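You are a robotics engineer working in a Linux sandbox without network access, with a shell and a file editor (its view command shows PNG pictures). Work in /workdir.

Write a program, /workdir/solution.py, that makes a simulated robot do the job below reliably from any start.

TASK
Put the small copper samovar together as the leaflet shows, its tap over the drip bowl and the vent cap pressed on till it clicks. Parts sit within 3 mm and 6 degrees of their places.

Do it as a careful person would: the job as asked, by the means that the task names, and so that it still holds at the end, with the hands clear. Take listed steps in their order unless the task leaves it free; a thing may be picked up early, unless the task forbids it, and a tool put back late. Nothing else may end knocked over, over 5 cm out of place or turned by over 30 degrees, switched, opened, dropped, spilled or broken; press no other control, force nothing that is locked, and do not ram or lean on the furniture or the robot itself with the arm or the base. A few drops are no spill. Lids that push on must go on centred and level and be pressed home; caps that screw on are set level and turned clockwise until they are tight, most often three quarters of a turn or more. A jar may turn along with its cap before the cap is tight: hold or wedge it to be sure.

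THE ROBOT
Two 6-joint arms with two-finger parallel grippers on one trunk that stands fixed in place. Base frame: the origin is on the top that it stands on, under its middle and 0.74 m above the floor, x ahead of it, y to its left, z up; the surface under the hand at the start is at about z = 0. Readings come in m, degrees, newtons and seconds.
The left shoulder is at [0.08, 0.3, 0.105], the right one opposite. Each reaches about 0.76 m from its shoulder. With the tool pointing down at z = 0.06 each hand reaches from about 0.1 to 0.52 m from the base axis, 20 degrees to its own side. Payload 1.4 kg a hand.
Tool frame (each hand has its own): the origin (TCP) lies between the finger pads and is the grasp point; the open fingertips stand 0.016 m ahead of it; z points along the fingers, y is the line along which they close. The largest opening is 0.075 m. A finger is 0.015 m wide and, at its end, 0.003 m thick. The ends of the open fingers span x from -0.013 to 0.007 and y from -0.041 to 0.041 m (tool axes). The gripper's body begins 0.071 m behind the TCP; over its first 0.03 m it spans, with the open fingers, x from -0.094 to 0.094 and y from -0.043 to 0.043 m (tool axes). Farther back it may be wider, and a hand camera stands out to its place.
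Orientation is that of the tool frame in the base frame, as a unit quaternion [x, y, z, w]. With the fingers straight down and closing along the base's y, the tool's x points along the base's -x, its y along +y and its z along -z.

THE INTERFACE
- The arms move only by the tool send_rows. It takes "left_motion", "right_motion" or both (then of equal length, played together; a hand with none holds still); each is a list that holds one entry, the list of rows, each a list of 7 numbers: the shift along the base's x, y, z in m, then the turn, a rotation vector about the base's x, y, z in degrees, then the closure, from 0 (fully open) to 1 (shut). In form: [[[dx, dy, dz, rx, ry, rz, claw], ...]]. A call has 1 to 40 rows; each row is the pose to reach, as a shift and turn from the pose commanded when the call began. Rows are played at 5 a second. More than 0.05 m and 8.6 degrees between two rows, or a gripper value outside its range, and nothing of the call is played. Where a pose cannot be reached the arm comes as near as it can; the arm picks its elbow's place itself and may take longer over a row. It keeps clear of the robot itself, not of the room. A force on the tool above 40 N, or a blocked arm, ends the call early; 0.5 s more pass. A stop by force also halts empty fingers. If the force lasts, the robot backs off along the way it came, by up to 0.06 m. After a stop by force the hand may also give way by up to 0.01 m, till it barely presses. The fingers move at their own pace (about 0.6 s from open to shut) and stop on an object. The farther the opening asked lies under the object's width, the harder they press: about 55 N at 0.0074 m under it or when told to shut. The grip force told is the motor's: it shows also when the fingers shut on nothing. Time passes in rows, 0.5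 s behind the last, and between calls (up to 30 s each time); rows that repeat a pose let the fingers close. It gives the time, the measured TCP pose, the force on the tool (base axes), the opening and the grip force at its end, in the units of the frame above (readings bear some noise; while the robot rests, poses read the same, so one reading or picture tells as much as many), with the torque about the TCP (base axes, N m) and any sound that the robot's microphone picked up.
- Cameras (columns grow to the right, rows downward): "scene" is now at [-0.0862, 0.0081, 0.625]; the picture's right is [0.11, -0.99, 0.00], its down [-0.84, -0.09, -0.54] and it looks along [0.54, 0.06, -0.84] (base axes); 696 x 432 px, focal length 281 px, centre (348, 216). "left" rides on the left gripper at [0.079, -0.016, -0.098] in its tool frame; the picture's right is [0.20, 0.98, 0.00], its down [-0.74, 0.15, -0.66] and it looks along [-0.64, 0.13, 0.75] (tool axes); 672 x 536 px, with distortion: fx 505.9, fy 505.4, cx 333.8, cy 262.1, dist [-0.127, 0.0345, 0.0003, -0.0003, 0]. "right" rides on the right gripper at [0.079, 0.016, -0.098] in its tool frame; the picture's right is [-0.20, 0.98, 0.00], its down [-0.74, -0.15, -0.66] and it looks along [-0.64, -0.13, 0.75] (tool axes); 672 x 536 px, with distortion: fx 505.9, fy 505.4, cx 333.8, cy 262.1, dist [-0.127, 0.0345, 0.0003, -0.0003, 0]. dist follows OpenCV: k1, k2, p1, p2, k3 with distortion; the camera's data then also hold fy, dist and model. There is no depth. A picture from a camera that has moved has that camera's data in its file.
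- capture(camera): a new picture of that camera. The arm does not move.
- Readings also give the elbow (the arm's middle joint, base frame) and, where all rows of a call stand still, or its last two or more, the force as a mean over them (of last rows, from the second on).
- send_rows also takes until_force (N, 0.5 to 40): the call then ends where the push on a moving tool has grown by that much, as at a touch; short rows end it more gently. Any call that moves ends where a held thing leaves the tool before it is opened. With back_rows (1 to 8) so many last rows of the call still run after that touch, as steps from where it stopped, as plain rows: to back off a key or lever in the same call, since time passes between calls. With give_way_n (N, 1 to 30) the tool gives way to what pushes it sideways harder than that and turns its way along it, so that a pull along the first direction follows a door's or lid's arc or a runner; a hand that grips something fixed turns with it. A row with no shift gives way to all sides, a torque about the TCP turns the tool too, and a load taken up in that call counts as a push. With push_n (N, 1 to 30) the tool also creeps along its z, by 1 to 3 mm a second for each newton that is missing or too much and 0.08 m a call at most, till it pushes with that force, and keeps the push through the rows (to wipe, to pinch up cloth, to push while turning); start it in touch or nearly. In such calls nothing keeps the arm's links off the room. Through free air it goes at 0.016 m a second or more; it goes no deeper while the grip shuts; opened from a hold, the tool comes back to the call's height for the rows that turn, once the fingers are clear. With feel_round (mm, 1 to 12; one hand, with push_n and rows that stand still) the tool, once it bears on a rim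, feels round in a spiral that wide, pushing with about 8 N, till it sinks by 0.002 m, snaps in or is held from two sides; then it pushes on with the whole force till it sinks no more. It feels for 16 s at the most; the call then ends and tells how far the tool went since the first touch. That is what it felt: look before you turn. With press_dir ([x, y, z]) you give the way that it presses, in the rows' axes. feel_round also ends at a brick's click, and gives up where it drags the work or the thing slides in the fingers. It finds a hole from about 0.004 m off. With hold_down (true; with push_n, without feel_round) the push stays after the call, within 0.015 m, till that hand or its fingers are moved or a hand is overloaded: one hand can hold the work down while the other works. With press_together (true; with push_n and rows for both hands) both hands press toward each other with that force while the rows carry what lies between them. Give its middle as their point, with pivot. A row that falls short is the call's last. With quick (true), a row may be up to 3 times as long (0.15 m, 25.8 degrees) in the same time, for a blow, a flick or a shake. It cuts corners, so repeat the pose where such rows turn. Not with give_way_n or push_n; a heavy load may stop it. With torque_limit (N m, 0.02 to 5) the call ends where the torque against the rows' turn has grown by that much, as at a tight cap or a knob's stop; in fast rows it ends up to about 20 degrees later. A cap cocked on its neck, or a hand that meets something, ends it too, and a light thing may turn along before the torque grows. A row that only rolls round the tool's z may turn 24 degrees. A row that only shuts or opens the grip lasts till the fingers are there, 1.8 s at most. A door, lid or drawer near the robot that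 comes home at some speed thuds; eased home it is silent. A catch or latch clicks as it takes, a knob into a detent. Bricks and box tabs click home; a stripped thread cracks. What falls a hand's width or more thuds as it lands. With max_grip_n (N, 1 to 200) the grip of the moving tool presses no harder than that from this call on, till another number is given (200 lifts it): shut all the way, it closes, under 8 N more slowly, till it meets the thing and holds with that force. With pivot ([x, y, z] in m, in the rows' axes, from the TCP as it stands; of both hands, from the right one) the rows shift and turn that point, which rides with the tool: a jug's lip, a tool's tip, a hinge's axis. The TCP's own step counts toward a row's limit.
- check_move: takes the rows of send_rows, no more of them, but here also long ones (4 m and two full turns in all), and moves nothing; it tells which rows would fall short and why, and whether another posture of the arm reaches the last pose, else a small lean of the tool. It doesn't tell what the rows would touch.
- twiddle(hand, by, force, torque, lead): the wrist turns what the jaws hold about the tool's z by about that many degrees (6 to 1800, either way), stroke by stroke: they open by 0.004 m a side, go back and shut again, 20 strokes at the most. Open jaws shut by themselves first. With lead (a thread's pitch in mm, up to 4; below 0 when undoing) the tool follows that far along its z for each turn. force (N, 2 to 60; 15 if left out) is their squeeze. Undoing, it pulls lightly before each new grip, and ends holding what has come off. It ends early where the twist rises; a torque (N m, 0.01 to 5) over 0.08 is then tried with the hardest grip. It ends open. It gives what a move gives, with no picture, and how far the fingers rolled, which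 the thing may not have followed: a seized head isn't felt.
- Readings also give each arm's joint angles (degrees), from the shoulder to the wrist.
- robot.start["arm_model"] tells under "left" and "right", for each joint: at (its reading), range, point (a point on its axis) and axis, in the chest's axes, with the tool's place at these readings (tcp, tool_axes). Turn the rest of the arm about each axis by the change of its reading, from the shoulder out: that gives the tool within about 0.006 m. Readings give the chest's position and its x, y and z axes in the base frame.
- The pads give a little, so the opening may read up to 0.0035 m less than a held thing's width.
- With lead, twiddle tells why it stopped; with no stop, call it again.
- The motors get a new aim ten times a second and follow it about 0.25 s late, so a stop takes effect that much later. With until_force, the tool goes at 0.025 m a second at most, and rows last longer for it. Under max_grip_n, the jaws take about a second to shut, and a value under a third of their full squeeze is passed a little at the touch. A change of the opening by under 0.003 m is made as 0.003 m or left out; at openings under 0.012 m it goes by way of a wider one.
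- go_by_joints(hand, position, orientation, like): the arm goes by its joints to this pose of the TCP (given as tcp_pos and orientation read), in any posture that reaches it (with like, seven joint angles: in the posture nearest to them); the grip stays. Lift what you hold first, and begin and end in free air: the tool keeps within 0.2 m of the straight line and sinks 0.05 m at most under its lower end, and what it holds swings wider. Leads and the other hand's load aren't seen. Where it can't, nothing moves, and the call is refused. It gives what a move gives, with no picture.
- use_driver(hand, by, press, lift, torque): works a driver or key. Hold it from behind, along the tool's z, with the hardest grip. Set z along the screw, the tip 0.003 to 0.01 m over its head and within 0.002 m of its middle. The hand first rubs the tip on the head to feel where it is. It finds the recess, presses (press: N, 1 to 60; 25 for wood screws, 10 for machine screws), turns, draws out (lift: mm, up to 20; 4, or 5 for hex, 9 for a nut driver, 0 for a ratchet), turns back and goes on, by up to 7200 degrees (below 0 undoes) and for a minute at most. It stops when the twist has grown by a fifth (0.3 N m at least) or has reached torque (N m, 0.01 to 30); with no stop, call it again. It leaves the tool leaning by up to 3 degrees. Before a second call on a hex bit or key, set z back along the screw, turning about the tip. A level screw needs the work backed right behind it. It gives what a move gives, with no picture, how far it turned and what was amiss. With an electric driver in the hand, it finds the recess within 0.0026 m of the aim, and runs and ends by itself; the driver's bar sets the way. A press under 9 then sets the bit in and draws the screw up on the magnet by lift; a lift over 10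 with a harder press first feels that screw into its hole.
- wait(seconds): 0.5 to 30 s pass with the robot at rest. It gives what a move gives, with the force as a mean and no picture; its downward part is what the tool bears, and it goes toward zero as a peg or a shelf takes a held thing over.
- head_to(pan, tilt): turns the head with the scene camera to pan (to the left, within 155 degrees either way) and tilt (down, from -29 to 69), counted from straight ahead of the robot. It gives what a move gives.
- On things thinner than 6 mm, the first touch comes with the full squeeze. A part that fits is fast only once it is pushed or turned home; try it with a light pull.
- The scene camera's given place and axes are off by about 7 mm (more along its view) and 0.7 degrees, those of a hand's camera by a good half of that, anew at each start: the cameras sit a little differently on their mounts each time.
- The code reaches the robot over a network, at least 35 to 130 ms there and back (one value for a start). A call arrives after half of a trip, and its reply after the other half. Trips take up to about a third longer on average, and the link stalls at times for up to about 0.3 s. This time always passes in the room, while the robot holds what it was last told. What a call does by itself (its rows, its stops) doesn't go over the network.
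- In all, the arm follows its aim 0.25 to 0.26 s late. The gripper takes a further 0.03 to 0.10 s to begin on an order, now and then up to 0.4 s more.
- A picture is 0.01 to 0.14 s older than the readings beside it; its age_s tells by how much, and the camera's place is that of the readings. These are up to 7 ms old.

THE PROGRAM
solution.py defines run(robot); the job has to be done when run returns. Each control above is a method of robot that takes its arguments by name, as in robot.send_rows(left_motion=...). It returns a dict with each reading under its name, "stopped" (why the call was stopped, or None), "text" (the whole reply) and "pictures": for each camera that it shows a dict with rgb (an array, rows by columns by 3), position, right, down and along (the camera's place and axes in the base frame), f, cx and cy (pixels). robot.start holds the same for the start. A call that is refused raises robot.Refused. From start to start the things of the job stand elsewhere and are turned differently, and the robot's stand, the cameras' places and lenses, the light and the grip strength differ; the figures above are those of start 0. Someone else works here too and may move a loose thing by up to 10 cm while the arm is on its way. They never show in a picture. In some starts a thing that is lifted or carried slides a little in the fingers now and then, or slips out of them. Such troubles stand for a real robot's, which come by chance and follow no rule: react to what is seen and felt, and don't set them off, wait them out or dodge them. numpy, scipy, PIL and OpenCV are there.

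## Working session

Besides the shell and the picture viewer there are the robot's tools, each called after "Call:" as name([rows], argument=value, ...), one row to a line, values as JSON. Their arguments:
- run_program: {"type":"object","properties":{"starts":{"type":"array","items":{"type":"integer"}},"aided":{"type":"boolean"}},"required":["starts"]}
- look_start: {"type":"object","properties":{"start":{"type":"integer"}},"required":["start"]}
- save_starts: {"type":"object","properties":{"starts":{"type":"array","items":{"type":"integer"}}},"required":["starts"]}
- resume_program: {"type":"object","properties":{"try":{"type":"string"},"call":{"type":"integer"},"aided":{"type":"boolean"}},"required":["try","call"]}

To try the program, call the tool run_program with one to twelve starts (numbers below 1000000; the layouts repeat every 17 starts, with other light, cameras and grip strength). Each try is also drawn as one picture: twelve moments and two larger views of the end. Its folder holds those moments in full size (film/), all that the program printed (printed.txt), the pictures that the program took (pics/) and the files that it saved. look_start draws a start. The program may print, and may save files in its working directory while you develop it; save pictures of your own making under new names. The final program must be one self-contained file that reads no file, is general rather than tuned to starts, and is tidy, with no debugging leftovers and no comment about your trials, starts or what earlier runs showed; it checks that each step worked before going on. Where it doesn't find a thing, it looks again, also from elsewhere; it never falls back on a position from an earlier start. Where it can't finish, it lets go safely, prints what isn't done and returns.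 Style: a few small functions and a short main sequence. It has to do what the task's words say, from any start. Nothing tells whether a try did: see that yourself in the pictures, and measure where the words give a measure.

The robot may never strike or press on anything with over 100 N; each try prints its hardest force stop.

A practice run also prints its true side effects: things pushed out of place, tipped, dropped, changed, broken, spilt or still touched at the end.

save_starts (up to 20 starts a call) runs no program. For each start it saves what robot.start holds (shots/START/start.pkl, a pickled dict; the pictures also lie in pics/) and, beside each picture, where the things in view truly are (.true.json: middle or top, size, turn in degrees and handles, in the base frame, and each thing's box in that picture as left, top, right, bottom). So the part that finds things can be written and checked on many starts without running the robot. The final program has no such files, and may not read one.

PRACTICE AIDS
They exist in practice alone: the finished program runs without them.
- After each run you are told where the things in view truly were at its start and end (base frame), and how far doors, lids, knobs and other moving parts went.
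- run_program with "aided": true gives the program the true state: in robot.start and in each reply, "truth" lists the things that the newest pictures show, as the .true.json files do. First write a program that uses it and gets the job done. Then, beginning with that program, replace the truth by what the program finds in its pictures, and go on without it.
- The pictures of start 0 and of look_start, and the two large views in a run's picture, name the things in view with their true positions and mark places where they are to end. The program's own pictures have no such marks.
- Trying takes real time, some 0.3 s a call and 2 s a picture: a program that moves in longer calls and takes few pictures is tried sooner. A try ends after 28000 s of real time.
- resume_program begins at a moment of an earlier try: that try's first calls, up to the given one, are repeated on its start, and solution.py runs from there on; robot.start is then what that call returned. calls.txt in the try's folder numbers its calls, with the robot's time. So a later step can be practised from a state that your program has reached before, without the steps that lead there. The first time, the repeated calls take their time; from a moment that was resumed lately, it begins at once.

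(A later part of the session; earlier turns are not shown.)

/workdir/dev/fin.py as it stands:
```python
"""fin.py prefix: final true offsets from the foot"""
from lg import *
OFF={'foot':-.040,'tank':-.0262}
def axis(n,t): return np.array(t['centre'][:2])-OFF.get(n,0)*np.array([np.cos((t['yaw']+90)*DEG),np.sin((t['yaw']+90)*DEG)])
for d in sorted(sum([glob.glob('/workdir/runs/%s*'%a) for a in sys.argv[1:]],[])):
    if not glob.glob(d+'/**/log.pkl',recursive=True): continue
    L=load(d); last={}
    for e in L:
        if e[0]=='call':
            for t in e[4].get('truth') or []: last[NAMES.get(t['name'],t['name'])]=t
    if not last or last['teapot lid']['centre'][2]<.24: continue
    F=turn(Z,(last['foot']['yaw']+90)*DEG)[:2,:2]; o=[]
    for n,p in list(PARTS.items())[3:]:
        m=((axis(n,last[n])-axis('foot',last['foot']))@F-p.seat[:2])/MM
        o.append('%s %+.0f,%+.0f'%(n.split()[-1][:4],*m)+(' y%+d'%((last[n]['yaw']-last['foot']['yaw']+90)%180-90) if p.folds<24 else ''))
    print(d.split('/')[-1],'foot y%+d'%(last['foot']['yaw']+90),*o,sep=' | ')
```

```bash
cd /workdir; cat src/8_job.py src/9_main.py; cat dev/tail.py
```

```text
# ---------------------------------------------------------------- taking and putting

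def apart(A, B):
    """How far two poses are apart, with a radian counted as 0.1 m."""
    return norm(twist(inv(A) @ B) * np.r_[1, 1, 1, .1, .1, .1])


class Job(Watch):
    def approach(self, part):
        """Brings a hand before the part, looking again until the part is where the grip was planned for."""
        choice = self.planner.choose_grip(part)
        for _ in range(4):
            arm, grip, share = self.arms[choice.hand], part.grips[choice.grip, choice.heading], SHARES[choice.share]
            before = grip @ shift(z=-share * BACK)
            arm.withdraw()
            arm.gap, arm.span = part.gaps[choice.heading], part.widths[choice.heading]
            self.travel(arm, arm.joints(part.where() @ before))
            if part not in self.look(arm, part):
                self.find(part)
            planned, choice = choice, self.planner.choose_grip(part, keep=choice)
            if choice == planned and apart(arm.tool(), part.where() @ before) < .02:
                part.failed[choice.hand, :, (choice.heading + np.arange(-1, 2)) % len(HEADINGS)] += 1.5
                return arm, grip, share
        raise Trouble(f'the {part.name} does not stay where it was seen')

    def pick(self, part):
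        arm, grip, share = self.approach(part)
        arm.way_out, planned = arm.tool(), part.where()
        arm.steer(part.where() @ grip @ shift(z=-28 * MM))
        if part not in self.look(arm, part) and self.in_sight(arm, part) or apart(planned, part.where()) > .012:
            raise Trouble(f'the {part.name} is not where it was')
        arm.steer(part.where() @ grip @ shift(z=-8 * MM), step=.01)
        for _ in range(3):
            miss = (part.where() @ grip - arm.tool())[:3, 3]
            if norm(miss) > .9 * MM:
                arm.move(miss, step=.01)
        arm.grip(0)
        if not arm.holds():
            raise Trouble(f'the fingers missed the {part.name}')
        arm.way_out = shift(z=self.planner.rise(part, part.where(), share)) @ arm.tool()
        self.take(arm, part)
        arm.withdraw()
        self.check_held(part)
        part.failed[:] = 0

    def take(self, arm, part):
        """The pads draw the part's axis to their middle."""
        self.belief.rebase(part, arm)
        arm.load, part.flat = part, False
        pads = adjoint(inv(part.T) @ shift(z=8 * MM))
        self.belief.loosen(part, pads @ spread(np.r_[.7, 2, .7], np.r_[2, 1.5, 1]) @ pads.T + part.stray(0, 2, 0, 0))
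        z = apply(inv(part.T), np.array([0, 0, 8 * MM]))[0, 2]
        self.belief.assume(part, np.array([[0, 0, z], [0, 0, z + .02]] + [[0, .02, z]] * int(arm.span < .01)), Y, 0, .2)

    def check_held(self, part, *under):
        """Looks how the part lies in the fingers, and over what. What that hand can't see, the other one looks at."""
        seen = self.look(part.base, part, *under)
        if not {part, *under} <= set(seen):
            seen += self.inspect(part, *under)
            self.park()
        if part not in seen:
            raise Trouble(f'the {part.name} does not show in the fingers')
        if under and not any(other.seated for other in seen):
            part.base.withdraw()
            self.search()
            raise Trouble('the samovar is not where it was')

    @staticmethod
    def hover(arm, miss):
        """Moves the hand until miss gives nothing sideways and little downward."""
        for _ in range(5):
            if norm(miss()[:2]) > .5 * MM or miss()[2] < -2 * MM:
                arm.move(miss() * [1, 1, miss()[2] < 0], step=.01)

    def line_up(self, part, goal, entry, *under):
        """Brings the held part down to just over the place that goal gives."""
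        arm, held = part.base, part.T
        self.look(arm, part, *under)
        if apart(held, part.T) > .008:
            raise Trouble(f'the {part.name} has slid in the fingers')
        arm.way_out = arm.tool()
        arm.steer(shift(z=entry + 13 * MM) @ goal() @ inv(part.T), step=.01)
        self.check_held(part, *under)
        arm.steer(shift(z=entry + 7 * MM) @ goal() @ inv(part.T), step=.01)
        self.hover(arm, lambda: (shift(z=entry + 3 * MM) @ goal() - part.where())[:3, 3])

    def lower(self, part, goal):
        """Lets the part straight down to the goal, or till it bears on something. Gives how far it is left above."""
        arm, blocked = part.base, 0
        while blocked < 4 * MM and (miss := (goal - part.where())[:3, 3])[2] < -.3 * MM:
            step = np.clip(-miss[2], 2 * MM, 5 * MM)
            arm.move(np.r_[.6 * miss[:2], -step], step=.003)
            blocked = max(0, blocked + step + miss[2] - (goal - part.where())[2, 3])
        return (part.where() - goal)[2, 3]

    def let_go(self, arm, home):
        """Opens the fingers and draws them back. A part let go at home is seated, until a picture tells otherwise."""
        part, arm.load = arm.load, None
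        self.belief.rebase(part, part.parent if home else None)
        if home:
            self.belief.forget(part, pose(part.seat) @ turn(Z, yaw_of(part.T)), part.stray(.6, 2, .3, .3), part.parent)
            self.belief.loosen(self.foot, self.foot.stray(.5, .2, 0, 0))
        else:
            self.belief.loosen(part, part.stray(1.5, 2, 2, 2))
        arm.way_out = arm.tool() @ shift(z=-BACK)
        arm.grip(arm.span + LET_GO)
        arm.withdraw()

    def put(self, part, anywhere=False):
        """Takes the held part home, or if this grip can't, to a spot from which another can."""
        arm, (turned, spot) = part.base, self.planner.choose_place(part, anywhere)
        home = spot is None

        def goal():
            """Leaning fingers leave a part a hair ahead, and the play of the stack must not add up."""
            T = part.home() @ turned if home else spot
            inward = np.clip(.6 * (self.foot.T - T)[:3, 3], -.8 * MM, .8 * MM) * (home and not part.seat[:2].any())
            return pose((inward + (T @ inv(part.T))[:3, :3] @ (.3 * MM, 0, -MM)) * (1, 1, 0)) @ T

        self.travel(arm, arm.joints(shift(z=self.planner.rise(part, goal())) @ goal() @ inv(part.T)))
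        self.line_up(part, goal, part.entry * home, *[part.parent] * home)
        arm.sounds = ''
        if self.lower(part, goal()) > 3.5 * MM and home:
            raise Trouble(f'the {part.name} met something on the way in')
        self.let_go(arm, home)
        if home:
            self.verify(arm, part)
        elif part not in self.look(arm, part):
            self.find(part)

    def press(self, part):
        """Pushes on the part with the shut fingers, down and a little toward the foot's middle, till it snaps."""
        arm, push = self.planner.choose_push(part)
        arm.withdraw()
        arm.gap, arm.sounds = 0, ''
        self.travel(arm, arm.joints(part.home() @ push @ shift(z=-BACK)))
        self.look(arm, part, part.parent)
        arm.way_out = arm.tool()
        arm.steer(shift(z=15 * MM) @ part.home() @ push)
        self.look(arm, part, part.parent)
        touch, inward, aims = part.home() @ push, -part.home()[:3, 0], []
        self.hover(arm, lambda: (shift(z=4 * MM) @ touch - arm.tool())[:3, 3])
        while ((depth := (touch - arm.tool())[2, 3]) < 9 * MM and len(aims) < 24 and 'snap' not in arm.sounds
               and arm.reply[arm.name + '_contact_force'][2] < 36):
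            aims.append(arm.aim)
            arm.steer(pose(.2 * inward * max(depth + 3 * MM, 0) - [0, 0, depth + 3 * MM]) @ touch)
        arm.play(aims[::-1] or [arm.aim])
        arm.withdraw()
        self.verify(arm, part)

    @staticmethod
    def misfit(part):
        """How far the part is off its place, as a share of what the job allows."""
        miss = min((twist(inv(part.home() @ other) @ part.where()) for other in part.turns), key=lambda m: abs(m[5]))
        return max(norm(miss[:3]) / (3 * MM), norm(miss[3:5]) / (4 * DEG),
                   abs(miss[5]) / (6 * DEG) * (part.folds < len(HEADINGS)))

    def verify(self, arm, part):
        """Looks whether the part sits on its place; if not, it counts as loose again."""
        if part.snap and 'snap' in arm.sounds:
            part.seat[2], part.snap, part.fast, part.flat = part.seat[2] - part.snap, 0, True, True
            return self.belief.forget(part, pose(part.seat), part.stray(.2, 0, .2, .2), part.parent)
        seen = part in self.look(arm, part)
        if not seen or self.in_view(arm, part) < .8 or self.misfit(part) > .5:
            seen = self.inspect(part)
        part.flat = bool(seen) and self.misfit(part) < .75
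        if not part.flat:
            self.belief.rebase(part, None)
            raise Trouble(f'the {part.name} does not sit on its place')

    def recover(self):
        """Gets the hands out of tight places after a mishap."""
        for arm in self.arms:
            if arm.load and not arm.holds():
                self.lose(arm.load)
                arm.load = None
            if not arm.load and arm.gap == 0 and arm.opening > 3 * MM:
                arm.grip(arm.span + TAKE)
            arm.withdraw()

    def move(self, part, until):
        """Picks and puts the part until the condition holds, trying again after mishaps."""
        for attempt in range(12):
            try:
                self.recover()
                self.keep_track()
                if part.T is None or attempt % 4 == 3:
                    (self.inspect if part.base else self.find)(part)
                if not part.held and until():
                    return
                if part.seated:
                    self.press(part)
                else:
                    if not part.held:
                        self.pick(part)
                    self.put(part)
            except Trouble as trouble:
                print(f'Trying again: {trouble}.')
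        raise Trouble(f'the {part.name} could not be put in its place')

    def put_on(self, part):
        for other in self.parts[:self.parts.index(part):-1]:
            if other.known:
                self.move(other, until=lambda: not self.planner.in_the_way(other, part))
        self.move(part, until=lambda: part.done)

    def look_over(self):
        """Looks at the tank and the teapot with both hands."""
        for arm, part in product(self.arms, (self.parts[3], self.parts[-3])):
            for q in self.viewpoints(arm, *part.bounds(), 1):
                with suppress(Trouble):
                    self.travel(arm, q)
                    self.look(arm, *[p for p in self.parts if p.folds < len(HEADINGS) and self.in_view(arm, p) > .5])

    def audit(self):
        """What has come off its place counts as loose again, with all that sits over it."""
        for i, part in enumerate(self.parts):
            if part.parent and part.seated and self.misfit(part) > .85:
                print(f'Going back: the {part.name} has come off its place.')
                for other in [part] if part.seat[:2].any() else self.parts[:i - 1:-1]:
                    if other.seated and not other.fast:
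                        self.belief.rebase(other, None)
                        other.flat = False

    def undone(self):
        return [part for part in self.parts if not part.done]

    def finish(self):
        """Sets down what is still held, and gets the hands clear."""
        with suppress(Trouble):
            self.recover()
        for arm in self.arms:
            with suppress(Trouble):
                if arm.load:
                    self.put(arm.load, anywhere=True)
            with suppress(Trouble):
                if arm.load:
                    arm.move(np.array([0, 0, -5 * MM]))
                    self.lower(arm.load, shift(*arm.load.where()[:2, 3]))
                    self.let_go(arm, False)
        with suppress(Trouble):
            self.park()


def run(robot):
    job = Job(robot)
    try:
        job.get_ready()
        for _ in range(3 * len(job.parts)):
            if job.undone():
                job.put_on(job.undone()[0])
                if not job.undone():
                    job.look_over()
                job.audit()
    except Trouble as trouble:
        print(f'Stopped: {trouble}.')
    job.finish()
    left = ', '.join(part.name for part in job.undone())
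    print(f'Not in place: {left}.' if left else 'The samovar is put together.')


# ================= development only
import pickle, time, traceback
LOG = []
NAMES = dict(zip(['samovar foot', 'iron grate', 'brass drip bowl', 'copper samovar tank', 'brass tap key', 'copper samovar lid', 'brass vent cap', 'brass crown', 'small white teapot', 'steel tea infuser', 'small teapot lid'],
                 ['foot', 'grate', 'drip bowl', 'tank', 'tap key', 'lid', 'vent cap', 'crown', 'teapot', 'infuser', 'teapot lid']))
TRUTH = {}
CALLS = [0]
def true_pose(t):
    T = turn(Z, (t['yaw'] + 90) * DEG)
    T[:3, 3] = np.array(t['centre']) - T[:3, 0] * {'samovar foot': -.040, 'copper samovar tank': -.0255}.get(t['name'], 0)
    T[2, 3] = t['foot_top_z'][0]
    return T
class Spy:
    def __init__(s, robot):
        s.robot, s.start, s.Refused = robot, robot.start, robot.Refused
        s.keep('start', {}, robot.start)
    def keep(s, name, kw, r):
        for t in r.get('truth') or []: TRUTH[NAMES.get(t['name'], t['name'])] = t
        slim = {k: v for k, v in r.items() if k != 'pictures'}
        slim['pictures'] = {c: {k: (v if k != 'rgb' else cv2.imencode('.png', np.asarray(v))[1]) for k, v in p.items()} for c, p in (r.get('pictures') or {}).items()}
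        LOG.append(('call', CALLS[0], name, kw, slim))
    def __getattr__(s, name):
        def call(**kw):
            r = getattr(s.robot, name)(**kw); CALLS[0] += 1
            s.keep(name, kw, r); return r
        return call
def note(tag, **kw): LOG.append(('note', CALLS[0], tag, kw))
def fmt(v, n=1): return '[' + ' '.join('%.*f' % (n, x) for x in np.ravel(v)) + ']'
_locate, _see, _facing = View.locate, Belief.see, View.facing
FITS = []
def locate(self, *a, **k):
    r = _locate(self, *a, **k); FITS.append((r, a[2], a[3])); return r
View.locate = locate
def facing(self, *a):
    r = _facing(self, *a); note('facing', margin=round(float(r[1]), 1), yaw=round(float(yaw_of(r[0]) / DEG))); return r
View.facing = facing
def note_see(self, eye, part, ok, fit, **kw):
    screens = [(n, T) for s, T in self.screens(eye, part) for n in [([p.name for p in self.parts if p.solids is s] + ['hand'])[0]]]
    note('see', eye=getattr(eye, 'name', 'scene'), part=part.name, ok=ok, fit=tuple(fit), guess=FITS[0][1], S=FITS[0][2], held=part.held, seated=part.seated, where=part.where(), T=part.T,
         camera=eye.camera(eye.error), q=getattr(eye, 'q', None), error=eye.error.copy(), opening=getattr(eye, 'opening', 0), screens=screens, truth=TRUTH.get(part.name),
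         mount=getattr(eye, 'mount', None), scores=[(f[0].score, f[0].merit) for f in FITS], **kw)
def see(self, eye, part, *a, **k):
    del FITS[:]; ok = _see(self, eye, part, *a, **k); f, far = FITS[0][0], FITS[-1][0]
    moved = far.score > max(f.score + .03, self.FOUND) and far.merit > f.merit + 6 + 30 * tilt_of(far.turn)
    note_see(self, eye, part, ok, far if moved else f, moved='MOVED' if moved else '')
    return ok
Belief.see = see
_make_out = Watch.make_out
def make_out(self, eye, part):
    del FITS[:]; ok = _make_out(self, eye, part); note_see(self.belief, eye, part, ok, FITS[0][0], moved='MAKEOUT'); return ok
Watch.make_out = make_out
def trace(cls, name):
    old = getattr(cls, name)
    def new(self, *a, **k):
        note('>' + name, part=getattr(a[0], 'name', None) if a else None, held=a[0].load.name if a and getattr(a[0], 'load', None) else None, args=[x for x in a[1:] if isinstance(x, (bool, np.bool_))])
        r = old(self, *a, **k)
        note('<' + name, poses={p.name: p.where() for p in self.parts if p.T is not None}, result=r if isinstance(r, (bool, float, np.bool_)) else None)
        return r
    setattr(cls, name, new)
for n in ('pick', 'put', 'line_up', 'lower', 'let_go', 'take', 'verify', 'press', 'inspect', 'find', 'search', 'look_over'): trace(Job, n)
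_print = print
def print(*a):
    note('print', text=' '.join(map(str, a))); _print(CALLS[0], ' '.join(map(str, a))[:110])
_play = Arm.play
def play(self, poses, *a, **k):
    try: _play(self, poses, *a, **k)
    finally: note('play', arm=self.name, aim=self.aim, reading=self.reading, tool=self.tool(), load=self.load and self.load.where(), force=self.reply[self.name + '_contact_force'], opening=self.opening)
Arm.play = play
_run = run
def run(robot):
    t0 = time.process_time()
    try: _run(Spy(robot))
    except Exception: traceback.print_exc(file=__import__('sys').stdout)
    print('calls', CALLS[0], 'cpu %.0f' % (time.process_time() - t0), 'clock', [e[4]['clock'] for e in LOG if e[0] == 'call' and 'clock' in e[4]][-1])
    pickle.dump(LOG, open('log.pkl', 'wb'))
```

```bash
cd /workdir; export OMP_NUM_THREADS=1; ls runs | tail -12; python3 dev/rep.py 027 2>&1 | tail -60; python3 dev/fin.py 027 2>&1 | tail -30; python3 -m pyflakes solution.py 2>&1 | head
```

```text
026_start52
026_start54
026_start56
026_start61
026_start64
026_start66
027_start55
027_start59
027_start60
027_start62
027_start65
027_start71
027_start55 L4 calls 398 regrips {} 241:snap(vent cap) 
     351:teapot lid does not show in the fingers. 361:teapot lid does not show in the fingers. 398:The samovar is put together.
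027_start59 L8 calls 396 regrips {} 260:snap(vent cap) 
     26:[teapot moved 52 during None] 396:The samovar is put together.
027_start60 L9 calls 405 regrips {'tap key': 2} 283:snap(vent cap) | OFF teapot lid[3 0 0] y0 t0
     19:[grate moved 92 during None] 134:[tap key moved 3 during tap key] 405:The samovar is put together.
027_start62 L11 calls 385 regrips {'vent cap': 2} 256:snap(vent cap) 
     170:tap key is not where it was. 385:The samovar is put together.
027_start65 L14 calls 439 regrips {'vent cap': 2, 'tank': 3, 'teapot lid': 2} 287:snap(vent cap) 
     153:STOP stopped in row 1 (left hand): the held t 153:Trying again: stopped in row 1 (left hand): the held thing l 376:teapot lid does not stay where it was seen. 439:The samovar is put together.
027_start71 L3 calls 428 regrips {'teapot': 2} 288:snap(vent cap) 
     119:[drip bowl moved 69 during drip bowl] 120:drip bowl is not where it was. 428:The samovar is put together.
027_start55 | foot y+0 | tank +0,+0 y+1 | key +1,-1 y+2 | lid +1,+1 y+0 | cap +1,+1 | crow +1,+0 | teap +0,+0 y-1 | infu +0,+0 | lid +1,+0
027_start59 | foot y+0 | tank -1,+1 y-1 | key +0,+1 y+0 | lid +0,-1 y-1 | cap +0,-1 | crow +0,+1 | teap -1,+0 y+0 | infu -2,+0 | lid -2,+1
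027_start60 | foot y+0 | tank +0,+0 y+0 | key +1,+0 y+0 | lid +2,+0 y+0 | cap +2,-1 | crow +0,+0 | teap +1,-1 y+0 | infu +2,+0 | lid +3,+0
027_start62 | foot y+0 | tank +1,+0 y+1 | key +1,-1 y+1 | lid +2,+0 y-2 | cap +2,-2 | crow +1,+0 | teap +1,-1 y+0 | infu +2,+0 | lid +2,+0
027_start65 | foot y+0 | tank -1,+0 y+0 | key +0,+0 y+0 | lid +1,+0 y-1 | cap +1,-1 | crow -1,+1 | teap -1,+1 y+0 | infu +0,+0 | lid +1,+0
027_start71 | foot y+0 | tank +1,+0 y+0 | key +1,-1 y+1 | lid +2,-1 y+0 | cap +2,-1 | crow +1,+0 | teap +0,+0 y+0 | infu +0,+0 | lid +1,-1
python3.13: No module named pyflakes
```

```bash
cd /workdir; cat dev/lg.py dev/fin.py dev/rep.py dev/ed.py; ls runs/027_start55; ls runs/027_start55/film
```

```text
"""log tools: load(run) ; python3 dev/lg.py run [see|play|all] [from] [to]"""
import sys, glob, pickle, os
sys.path.insert(0, '/workdir')
import numpy as np, cv2
src = ''.join(open(f).read() for f in sorted(glob.glob('/workdir/src/[0-9]*.py')))
exec(src)
exec(open('/workdir/dev/tail.py').read().split('class Spy')[0])
def fmt(v, n=1): return '[' + ' '.join('%.*f' % (n, x) for x in np.ravel(v)) + ']'
def folder(run):
    return run if os.path.isdir(run) else sorted(glob.glob('/workdir/runs/*%s*' % run))[-1]
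def load(run):
    f = glob.glob(folder(run) + '/**/log.pkl', recursive=True)[0]
    return pickle.load(open(f, 'rb'))
def unpack(p):
    p = dict(p); p['rgb'] = cv2.imdecode(p['rgb'], 1); return p
PARTS = {p.name: p for p in samovar()}
def centre(name, T): return apply(T, PARTS[name].middle + [{'foot': -.040, 'tank': -.0265}.get(name, 0), 0, 0])[0]
def pictures(L):
    """yields (call, eye name, picture, [see notes])"""
    out = []; last = {}
    for e in L:
        if e[0] == 'call':
            for c, p in e[4]['pictures'].items():
                if e[2] == 'capture' or e[2] == 'start':
                    last[c] = (e[1], c, p, []); out.append(last[c])
        elif e[2] == 'see': last[e[3]['eye']][3].append(e[3])
    return out
def overlay(p, notes, scale=2, crop=None, guess=False):
    pic = unpack(p); v = View(pic)
    im = cv2.resize(pic['rgb'][..., ::-1].copy(), None, fx=scale, fy=scale, interpolation=cv2.INTER_CUBIC)
    box = None
    for n in notes:
        part = PARTS[n['part']]
        screens = [(PARTS[s].solids if s != 'hand' else finger_solids(n['opening']), T) for s, T in n['screens']]
        for T, col in ([(n['guess'], (255, 0, 0))] if guess or not n['ok'] else []) + [(n['fit'][2], (0, 255, 0) if n['ok'] else (0, 0, 255))]:
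            pts, ways = v.outline(part.solids, T, screens, 3)
            if len(pts):
                px = v.project(apply(T, pts))
                for u in (px + .5) * scale - .5: cv2.circle(im, (int(u[0] * 16), int(u[1] * 16)), 10, col, -1, cv2.LINE_AA, 4)
                if crop == n['part']: box = px.min(0), px.max(0)
    if box is not None:
        c, r = (box[0] + box[1]) / 2 * scale, ((box[1] - box[0]).max() / 2 + 25) * scale
        im = cv2.resize(cv2.getRectSubPix(im, (int(2 * r), int(2 * r)), tuple(map(float, c))), (480, 480), interpolation=cv2.INTER_AREA)
    return im
if __name__ == '__main__':
    L = load(sys.argv[1]); what = sys.argv[2] if len(sys.argv) > 2 else 'all'
    a, b = (int(sys.argv[3]) if len(sys.argv) > 3 else 0), (int(sys.argv[4]) if len(sys.argv) > 4 else 10 ** 6)
    for e in L:
        if not a <= e[1] <= b: continue
        if e[0] == 'call':
            if e[4].get('stopped'): print(e[1], 'STOPPED', e[4]['stopped'])
            snd = [l for l in (e[4].get('text') or '').split('\n') if 'sound' in l.lower() or 'heard' in l.lower()]
            if snd: print(e[1], 'SOUND', snd)
            continue
        tag, n = e[2], e[3]
        if tag == 'see' and what in ('all', 'see'):
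            inn = twist(inv(n['guess']) @ n['fit'][2]); sd = np.sqrt(np.diag(n['S']))
            t = n['truth']; d = ''
            if t: d = 'e-t ' + fmt((centre(n['part'], n['where']) - t['centre']) / MM) + ' tilt %.0f/%d' % (tilt_of(n['where']) / DEG, t['tilt']) + (' yaw %.0f/%.0f' % (yaw_of(n['where']) / DEG, (t['yaw'] + 270) % 360 - 180) if PARTS[n['part']].folds < 24 else '')
            print(e[1], ' see', n['eye'][0], n['part'], 'HELD' if n['held'] else '', 'ok' if n['ok'] else 'FAIL', '/'.join('%.2f' % s[0] for s in n['scores']), 'inn', fmt(inn[:3] / MM), fmt(inn[3:] / DEG, 0), n['moved'], d)
        elif tag == 'play' and what in ('all', 'play'):
            lag = np.r_[n['reading'][:3, 3] - n['aim'][:3, 3], twist(n['reading'] @ inv(n['aim']))[3:]]
            print(e[1], ' play', n['arm'][0], 'tool', fmt(n['tool'][:3, 3] / MM), 'lag', fmt(lag[:3] / MM), fmt(lag[3:] / DEG), 'F', fmt(n['force']), 'open %.1f' % (n['opening'] / MM), ('load ' + fmt(n['load'][:3, 3] / MM) + ' tilt %.1f' % (tilt_of(n['load']) / DEG)) if n['load'] is not None else '')
        elif tag[0] == '>': print(e[1], tag, n['part'])
        elif tag in ('<lower', '<press'): print(e[1], tag, n['result'])
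        elif tag not in ('see', 'play') and tag[0] != '<': print(e[1], tag, n)
"""fin.py prefix: final true offsets from the foot"""
from lg import *
OFF={'foot':-.040,'tank':-.0262}
def axis(n,t): return np.array(t['centre'][:2])-OFF.get(n,0)*np.array([np.cos((t['yaw']+90)*DEG),np.sin((t['yaw']+90)*DEG)])
for d in sorted(sum([glob.glob('/workdir/runs/%s*'%a) for a in sys.argv[1:]],[])):
    if not glob.glob(d+'/**/log.pkl',recursive=True): continue
    L=load(d); last={}
    for e in L:
        if e[0]=='call':
            for t in e[4].get('truth') or []: last[NAMES.get(t['name'],t['name'])]=t
    if not last or last['teapot lid']['centre'][2]<.24: continue
    F=turn(Z,(last['foot']['yaw']+90)*DEG)[:2,:2]; o=[]
    for n,p in list(PARTS.items())[3:]:
        m=((axis(n,last[n])-axis('foot',last['foot']))@F-p.seat[:2])/MM
        o.append('%s %+.0f,%+.0f'%(n.split()[-1][:4],*m)+(' y%+d'%((last[n]['yaw']-last['foot']['yaw']+90)%180-90) if p.folds<24 else ''))
    print(d.split('/')[-1],'foot y%+d'%(last['foot']['yaw']+90),*o,sep=' | ')
"""rep.py prefix: one or two lines per run"""
from lg import *
GOOD={'grate':(0,.040),'drip bowl':(-.108,.024),'tank':(-.026,.104),'tap key':(-.083,.094),'lid':(0,.138),'vent cap':(.043,.142),'crown':(0,.166),'teapot':(0,.204),'infuser':(0,.222),'teapot lid':(0,.248)}
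for d in sorted(sum([glob.glob('/workdir/runs/%s*'%a) for a in sys.argv[1:]],[])):
    if not glob.glob(d+'/**/log.pkl',recursive=True): print(d,'no log'); continue
    L=load(d); last={}; ev=[]; handled=set(); cur=None; picks={}; heard=[]
    for e in L:
        if e[0]=='note':
            if e[2]=='>pick': cur=e[3]['part']
            if e[2]=='>take': handled.add(cur); picks[cur]=picks.get(cur,0)+1
            if e[2]=='print' and not e[3]['text'].startswith('calls'): ev.append('%d:%s'%(e[1],e[3]['text'].replace('Trying again: the ','')[:60]))
            continue
        if e[4].get('heard'): heard.append('%d:%s(%s)'%(e[1],e[4]['heard'],cur))
        if e[4].get('stopped'): ev.append('%d:STOP %s'%(e[1],e[4]['stopped'][:40]))
        for t in e[4].get('truth') or []:
            n=NAMES.get(t['name'],t['name']); m=norm(np.subtract(t['centre'],last[n]['centre'])) if n in last else 0
            if n not in handled and m>.0025: ev.append('%d:[%s moved %.0f during %s]'%(e[1],n,m/MM,cur))
            last[n]=t
    bad=[]
    if 'foot' in last:
        F=true_pose(last['foot'])
        for n,(x,z) in GOOD.items():
            if n not in last: continue
            t=last[n]; m=(np.array(t['centre'])-[F[0,3]+x,F[1,3],z])/MM; y=((t['yaw']-last['foot']['yaw'])+90)%180-90 if PARTS[n].folds<24 else 0
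            if abs(m).max()>2.1 or abs(y)>2.5 or t['tilt']>2: bad.append('%s%s y%d t%d'%(n,fmt(m,0),y,t['tilt']))
    s=int(d.split('start')[-1]); print(d.split('/')[-1],'L%d'%(s%17),'calls',L[-1][1],'regrips',{k:v for k,v in picks.items() if v>1},*heard,'| OFF' if bad else '',*bad)
    if ev: print('    ',*ev[:14])
def sub(f,*pairs):
    f='/workdir/'+f; s=open(f).read()
    for a,b in zip(pairs[::2],pairs[1::2]):
        assert s.count(a)==1,(f,a,s.count(a)); s=s.replace(a,b)
    open(f,'w').write(s)
def cut(f,a,b,new):
    f='/workdir/'+f; s=open(f).read(); assert s.count(a)==1,(f,a,s.count(a)); i=s.index(a); j=s.index(b,i+1) if b else len(s)
    open(f,'w').write(s[:i]+new+s[j:])
calls.txt
film
film.png
log.pkl
pics
printed.txt
solution.py
00_0s.png
01_23s.png
02_65s.png
03_91s.png
04_118s.png
05_163s.png
06_207s.png
07_313s.png
08_387s.png
09_491s.png
10_683s.png
11_762s.png
```

```bash
cd /workdir; export OMP_NUM_THREADS=1; python3 dev/lg.py 027_start55 see 335 385 | grep -v -E "see . (foot|tank|lid|crown|tap key|vent cap|drip bowl|grate) " | cut -c1-190; echo; python3 dev/lg.py 027_start65 see 368 400 | grep -v -E "see . (foot|tank|lid|crown|tap key|vent cap|drip bowl|grate) " | cut -c1-190
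```

```text
336  see r teapot lid  ok 0.57/0.57 inn [0.3 0.2 -0.6] [-0 -0 0]  e-t [-0.9 3.6 -0.2] tilt 0/0
339 >take right
341  see r teapot lid HELD ok 0.54/0.56 inn [1.8 0.3 0.4] [-0 -0 -0]  e-t [-0.9 2.1 0.7] tilt 1/1
341 >put teapot lid
342 >line_up teapot lid
343  see r teapot lid HELD ok 0.41/0.42 inn [0.2 0.0 -0.0] [-0 0 -0]  e-t [-4.2 2.5 -1.2] tilt 0/0
343  see r infuser  ok 0.60/0.58 inn [1.3 -1.1 -0.4] [0 -0 -0]  e-t [-3.3 3.8 -1.1] tilt 0/0
345  see r teapot  ok 0.58 inn [-0.9 0.9 0.2] [0 -0 0]  e-t [-3.8 4.2 -0.5] tilt 0/0 yaw -1/-1
345  see r teapot lid HELD FAIL 0.40/0.40 inn [0.2 0.1 -0.0] [-0 0 -0]  e-t [-5.1 3.1 -1.1] tilt 1/1
345  see r infuser  ok 0.66/0.66 inn [-0.8 0.2 0.2] [0 -0 -0]  e-t [-3.5 3.9 -1.1] tilt 0/0
345 >inspect teapot lid
347  see l teapot  ok 0.53 inn [-1.8 -1.9 -0.2] [-0 0 -0]  e-t [-3.7 3.7 -0.5] tilt 0/0 yaw -1/-1
347  see l infuser  ok 0.65/0.62 inn [0.5 -0.6 -0.3] [0 0 -0]  e-t [-3.6 3.3 -0.9] tilt 0/0
347  see l teapot lid HELD FAIL 0.22/0.30 inn [1.1 -0.2 0.0] [-0 -0 -0]  e-t [-4.9 2.5 -2.0] tilt 1/1
349  see l teapot  ok 0.59 inn [-0.4 -0.5 -1.0] [-0 0 -0]  e-t [-3.7 3.6 -0.4] tilt 0/0 yaw -1/-1
349  see l teapot lid HELD FAIL 0.24/0.32 inn [0.6 -0.0 -0.0] [-0 -0 0]  e-t [-4.9 2.4 -2.0] tilt 1/1
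349  see l infuser  FAIL 0.35/0.36 inn [-0.1 0.1 0.1] [-0 0 0]  e-t [-3.6 3.1 -0.9] tilt 0/0
351 print {'text': 'Trying again: the teapot lid does not show in the fingers.'}
352 >put teapot lid
352 >line_up teapot lid
353  see r teapot lid HELD ok 0.42/0.42 inn [0.2 0.1 -0.0] [-0 0 -0]  e-t [-4.8 3.0 -0.6] tilt 1/1
353  see r infuser  ok 0.62/0.62 inn [-0.4 0.6 -0.0] [-0 -0 -0]  e-t [-3.8 3.2 -0.9] tilt 0/0
355  see r teapot  ok 0.58 inn [0.0 -0.1 0.6] [0 0 0]  e-t [-3.7 3.6 -0.3] tilt 0/0 yaw -1/-1
355  see r teapot lid HELD FAIL 0.39/0.39 inn [0.0 -0.0 -0.0] [-0 0 -0]  e-t [-5.1 2.9 -0.4] tilt 1/1
355  see r infuser  ok 0.66/0.67 inn [-0.3 -0.4 0.4] [0 -0 -0]  e-t [-3.8 3.2 -0.8] tilt 0/0
355 >inspect teapot lid
357  see l teapot  ok 0.50 inn [-0.3 -0.3 0.1] [0 -0 -0]  e-t [-3.7 3.3 -0.3] tilt 0/0 yaw -1/-1
357  see l teapot lid HELD FAIL 0.38/0.39 inn [1.3 -0.2 -0.7] [0 -0 0]  e-t [-4.9 2.6 -0.5] tilt 1/1
357  see l infuser  ok 0.62/0.64 inn [0.7 -0.4 -0.4] [0 0 0]  e-t [-3.6 2.9 -0.8] tilt 0/0
359  see l teapot  ok 0.57 inn [-0.1 0.2 -1.0] [0 0 0]  e-t [-3.5 3.2 -0.3] tilt 0/0 yaw -1/-1
359  see l teapot lid HELD FAIL 0.38/0.41 inn [0.8 0.1 0.0] [-0 -0 0]  e-t [-3.8 2.6 -0.5] tilt 1/1
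359  see l infuser  ok 0.47/0.47 inn [0.8 0.2 -0.2] [-0 0 0]  e-t [-3.4 3.0 -0.8] tilt 0/0
361 print {'text': 'Trying again: the teapot lid does not show in the fingers.'}
362 >put teapot lid
362 >line_up teapot lid
363  see r teapot lid HELD ok 0.44/0.44 inn [0.2 0.1 -0.0] [-0 -0 -0]  e-t [-4.6 3.5 -0.6] tilt 2/2
363  see r infuser  ok 0.63/0.62 inn [-0.2 0.6 -0.6] [-0 -0 0]  e-t [-3.6 2.9 -0.8] tilt 0/0
365  see r teapot  ok 0.57 inn [0.7 -0.7 0.2] [0 -0 0]  e-t [-3.3 3.1 -0.3] tilt 0/0 yaw -1/-1
365  see r teapot lid HELD FAIL 0.39/0.38 inn [-0.2 0.0 -0.0] [-0 0 -0]  e-t [-4.5 2.6 0.1] tilt 1/1
365  see r infuser  ok 0.66/0.66 inn [0.0 -0.5 0.2] [0 -0 -0]  e-t [-3.4 2.9 -0.8] tilt 0/0
365 >inspect teapot lid
368  see l teapot  ok 0.51 inn [0.1 -0.0 0.1] [-0 0 -0]  e-t [-3.3 3.1 -0.2] tilt 0/0 yaw -1/-1
368  see l teapot lid HELD FAIL 0.40/0.41 inn [1.3 -0.4 -0.6] [0 -0 0]  e-t [-4.5 2.6 -0.9] tilt 1/1
368  see l infuser  ok 0.59/0.59 inn [0.4 -0.2 -0.2] [0 0 0]  e-t [-3.4 2.8 -0.8] tilt 0/0
370  see l teapot  ok 0.56 inn [0.3 0.1 -0.3] [-0 -0 0]  e-t [-3.2 3.1 -0.3] tilt 0/0 yaw -1/-1
370  see l teapot lid HELD ok 0.41/0.44 inn [0.7 0.3 0.2] [0 -0 0]  e-t [-4.2 3.0 -0.9] tilt 1/1
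370  see l infuser  FAIL 0.39/0.39 inn [0.8 0.4 -0.4] [-0 0 0]  e-t [-3.3 3.0 -0.7] tilt 0/0
374 >lower teapot lid
377 <lower 0.00014377048777436396
377 >let_go right
379 >verify right
380  see r infuser  ok 0.61 inn [0.0 -0.7 0.2] [-0 -0 -0]  e-t [-2.3 2.7 -0.8] tilt 0/0
380  see r teapot lid  ok 0.66/0.65 inn [0.3 0.3 -0.3] [-0 -0 0]  e-t [-3.4 3.1 -0.3] tilt 0/0
380 >inspect teapot lid
382  see r teapot  ok 0.60 inn [-0.7 0.8 -0.7] [-0 -0 0]  e-t [-3.4 3.1 -0.3] tilt 0/0 yaw -1/-1
382  see r infuser  ok 0.72 inn [0.1 0.5 -0.2] [-0 -1 0]  e-t [-2.6 3.0 -0.7] tilt 0/0
382  see r teapot lid  ok 0.68/0.69 inn [-0.1 0.4 -0.2] [-0 -0 0]  e-t [-3.9 3.2 -0.3] tilt 0/0
382 >look_over None

370  see r teapot lid  ok 0.70/0.70 inn [1.0 -0.9 1.0] [-0 0 -0]  e-t [-1.5 3.8 0.0] tilt 0/0
372  see r teapot lid  ok 0.77/0.77 inn [0.5 -1.1 0.3] [-0 0 -0]  e-t [-1.4 3.6 0.0] tilt 0/0
374  see r teapot lid  ok 0.70/0.70 inn [0.4 -0.3 0.7] [-0 0 -0]  e-t [-1.5 3.6 0.0] tilt 0/0
376  see r teapot lid  ok 0.75/0.76 inn [0.1 -0.9 -0.2] [-0 0 -0]  e-t [-1.5 3.5 0.0] tilt 0/0
376 print {'text': 'Trying again: the teapot lid does not stay where it was seen.'}
376 >pick teapot lid
378  see r teapot lid  ok 0.70/0.70 inn [0.2 -0.0 0.3] [-0 0 0]  e-t [-1.5 3.5 0.0] tilt 0/0
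380  see r teapot lid  ok 0.56/0.57 inn [-0.2 -0.8 -0.1] [-0 0 0]  e-t [-1.5 3.4 0.0] tilt 0/0
385 >take right
387  see r teapot lid HELD ok 0.56/0.56 inn [1.3 0.0 0.6] [-0 -0 0]  e-t [-0.7 3.6 1.0] tilt 1/0
387 >put teapot lid
388 >line_up teapot lid
389  see r teapot lid HELD ok 0.59/0.59 inn [-0.1 -0.0 -0.0] [0 0 -0]  e-t [-2.2 3.3 0.3] tilt 0/0
391  see r teapot lid HELD ok 0.62/0.62 inn [-0.2 0.0 -0.0] [0 0 -0]  e-t [-2.5 3.8 -0.9] tilt 1/1
393 >lower teapot lid
394 <lower -5.708826057242329e-05
394 >let_go right
397  see r teapot lid  ok 0.78/0.77 inn [-0.3 0.5 0.4] [-0 -0 -0]  e-t [-3.3 4.4 0.1] tilt 0/0
397 >pick teapot lid
```

```bash
cd /workdir; export OMP_NUM_THREADS=1; cat dev/ov.py; python3 dev/ov.py 027_start55 /tmp/o.png 341,343,345,347,357,370 "teapot lid"; python3 dev/lg.py 027_start65 see 396 420 | grep -v -E "see . (foot|tank|lid|crown|tap key|vent cap|drip bowl|grate) " | cut -c1-190; python3 dev/lg.py 027_start65 play 366 377 | cut -c1-190
```

```text
"""ov.py run out calls(comma) [crop part] : overlays"""
from lg import *
L = load(sys.argv[1]); calls = [int(c) for c in sys.argv[3].split(',')]; crop = sys.argv[4] if len(sys.argv) > 4 else None
ims = []
for c, eye, p, notes in pictures(L):
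    if c in calls:
        im = overlay(p, notes, 4 if crop else (2 if len(calls) == 1 else 1), crop)
        if crop and im.shape[0] != 480: im = cv2.resize(im, (480, 480), interpolation=cv2.INTER_AREA)
        if eye != 'scene': im = im[::-1, ::-1].copy()
        cv2.putText(im, '%d %s' % (c, eye), (5, 20), 0, .6, (255, 255, 0), 2); ims.append(im)
cols = min(len(ims), 3 if crop else 2); h, w = max(i.shape[0] for i in ims), max(i.shape[1] for i in ims)
out = np.zeros((-(-len(ims) // cols) * h, cols * w, 3), np.uint8)
for k, im in enumerate(ims): out[k // cols * h:k // cols * h + im.shape[0], k % cols * w:k % cols * w + im.shape[1]] = im
cv2.imwrite(sys.argv[2], out)
397  see r teapot lid  ok 0.78/0.77 inn [-0.3 0.5 0.4] [-0 -0 -0]  e-t [-3.3 4.4 0.1] tilt 0/0
397 >pick teapot lid
403  see l teapot lid  ok 0.76/0.75 inn [0.3 -0.8 2.0] [-0 -0 0]  e-t [-2.6 4.2 0.1] tilt 0/0
405  see l teapot lid  ok 0.76/0.76 inn [0.5 0.8 -0.5] [-0 -0 -0]  e-t [-2.4 4.5 0.0] tilt 0/0
410 >take left
412  see l teapot lid HELD ok 0.46/0.46 inn [1.2 -2.5 0.9] [-0 0 -0]  e-t [-2.4 5.7 2.4] tilt 1/0
412 >put teapot lid
413 >line_up teapot lid
414  see l teapot lid HELD ok 0.56/0.55 inn [0.4 -0.7 -0.2] [0 0 0]  e-t [-5.3 4.1 -1.3] tilt 0/1
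414  see l infuser  ok 0.75/0.75 inn [-1.3 -0.2 -1.0] [-0 -0 -0]  e-t [-4.0 4.5 -0.8] tilt 0/0
416  see l teapot  ok 0.50 inn [-0.5 -0.7 0.5] [0 0 -0]  e-t [-3.8 4.0 -0.3] tilt 0/0 yaw 0/0
416  see l teapot lid HELD ok 0.48/0.48 inn [0.0 -0.2 -0.1] [0 0 0]  e-t [-5.5 4.5 0.0] tilt 1/1
416  see l infuser  ok 0.70/0.71 inn [-0.3 -0.4 0.1] [-0 -0 -0]  e-t [-4.0 4.4 -0.8] tilt 0/0
418 >lower teapot lid
366 >pick teapot lid
368  play l tool [127.5 641.9 231.5] lag [2.7 3.0 1.4] [0.7 0.6 -0.5] F [-1.0 -3.9 -3.8] open 55.5 
369  play r tool [389.0 -267.1 66.0] lag [-1.2 -0.3 -2.7] [-0.1 0.8 0.7] F [4.5 0.7 1.4] open 26.7 
371  play r tool [424.2 -268.3 90.4] lag [2.2 -1.3 0.8] [-0.5 -0.6 0.1] F [-4.1 -0.8 -1.1] open 26.7 
373  play r tool [388.6 -267.7 66.8] lag [-1.8 -0.5 -1.9] [-0.1 0.9 0.4] F [4.1 0.9 1.9] open 26.7 
375  play r tool [423.7 -269.0 90.0] lag [1.6 -1.8 0.5] [-0.4 -0.6 -0.0] F [-6.0 0.3 -2.5] open 26.7 
376 print {'text': 'Trying again: the teapot lid does not stay where it was seen.'}
376 >pick teapot lid
377  play r tool [387.9 -268.0 67.0] lag [-2.5 -0.7 -1.8] [-0.1 0.9 0.2] F [3.6 0.1 0.8] open 26.7 
```

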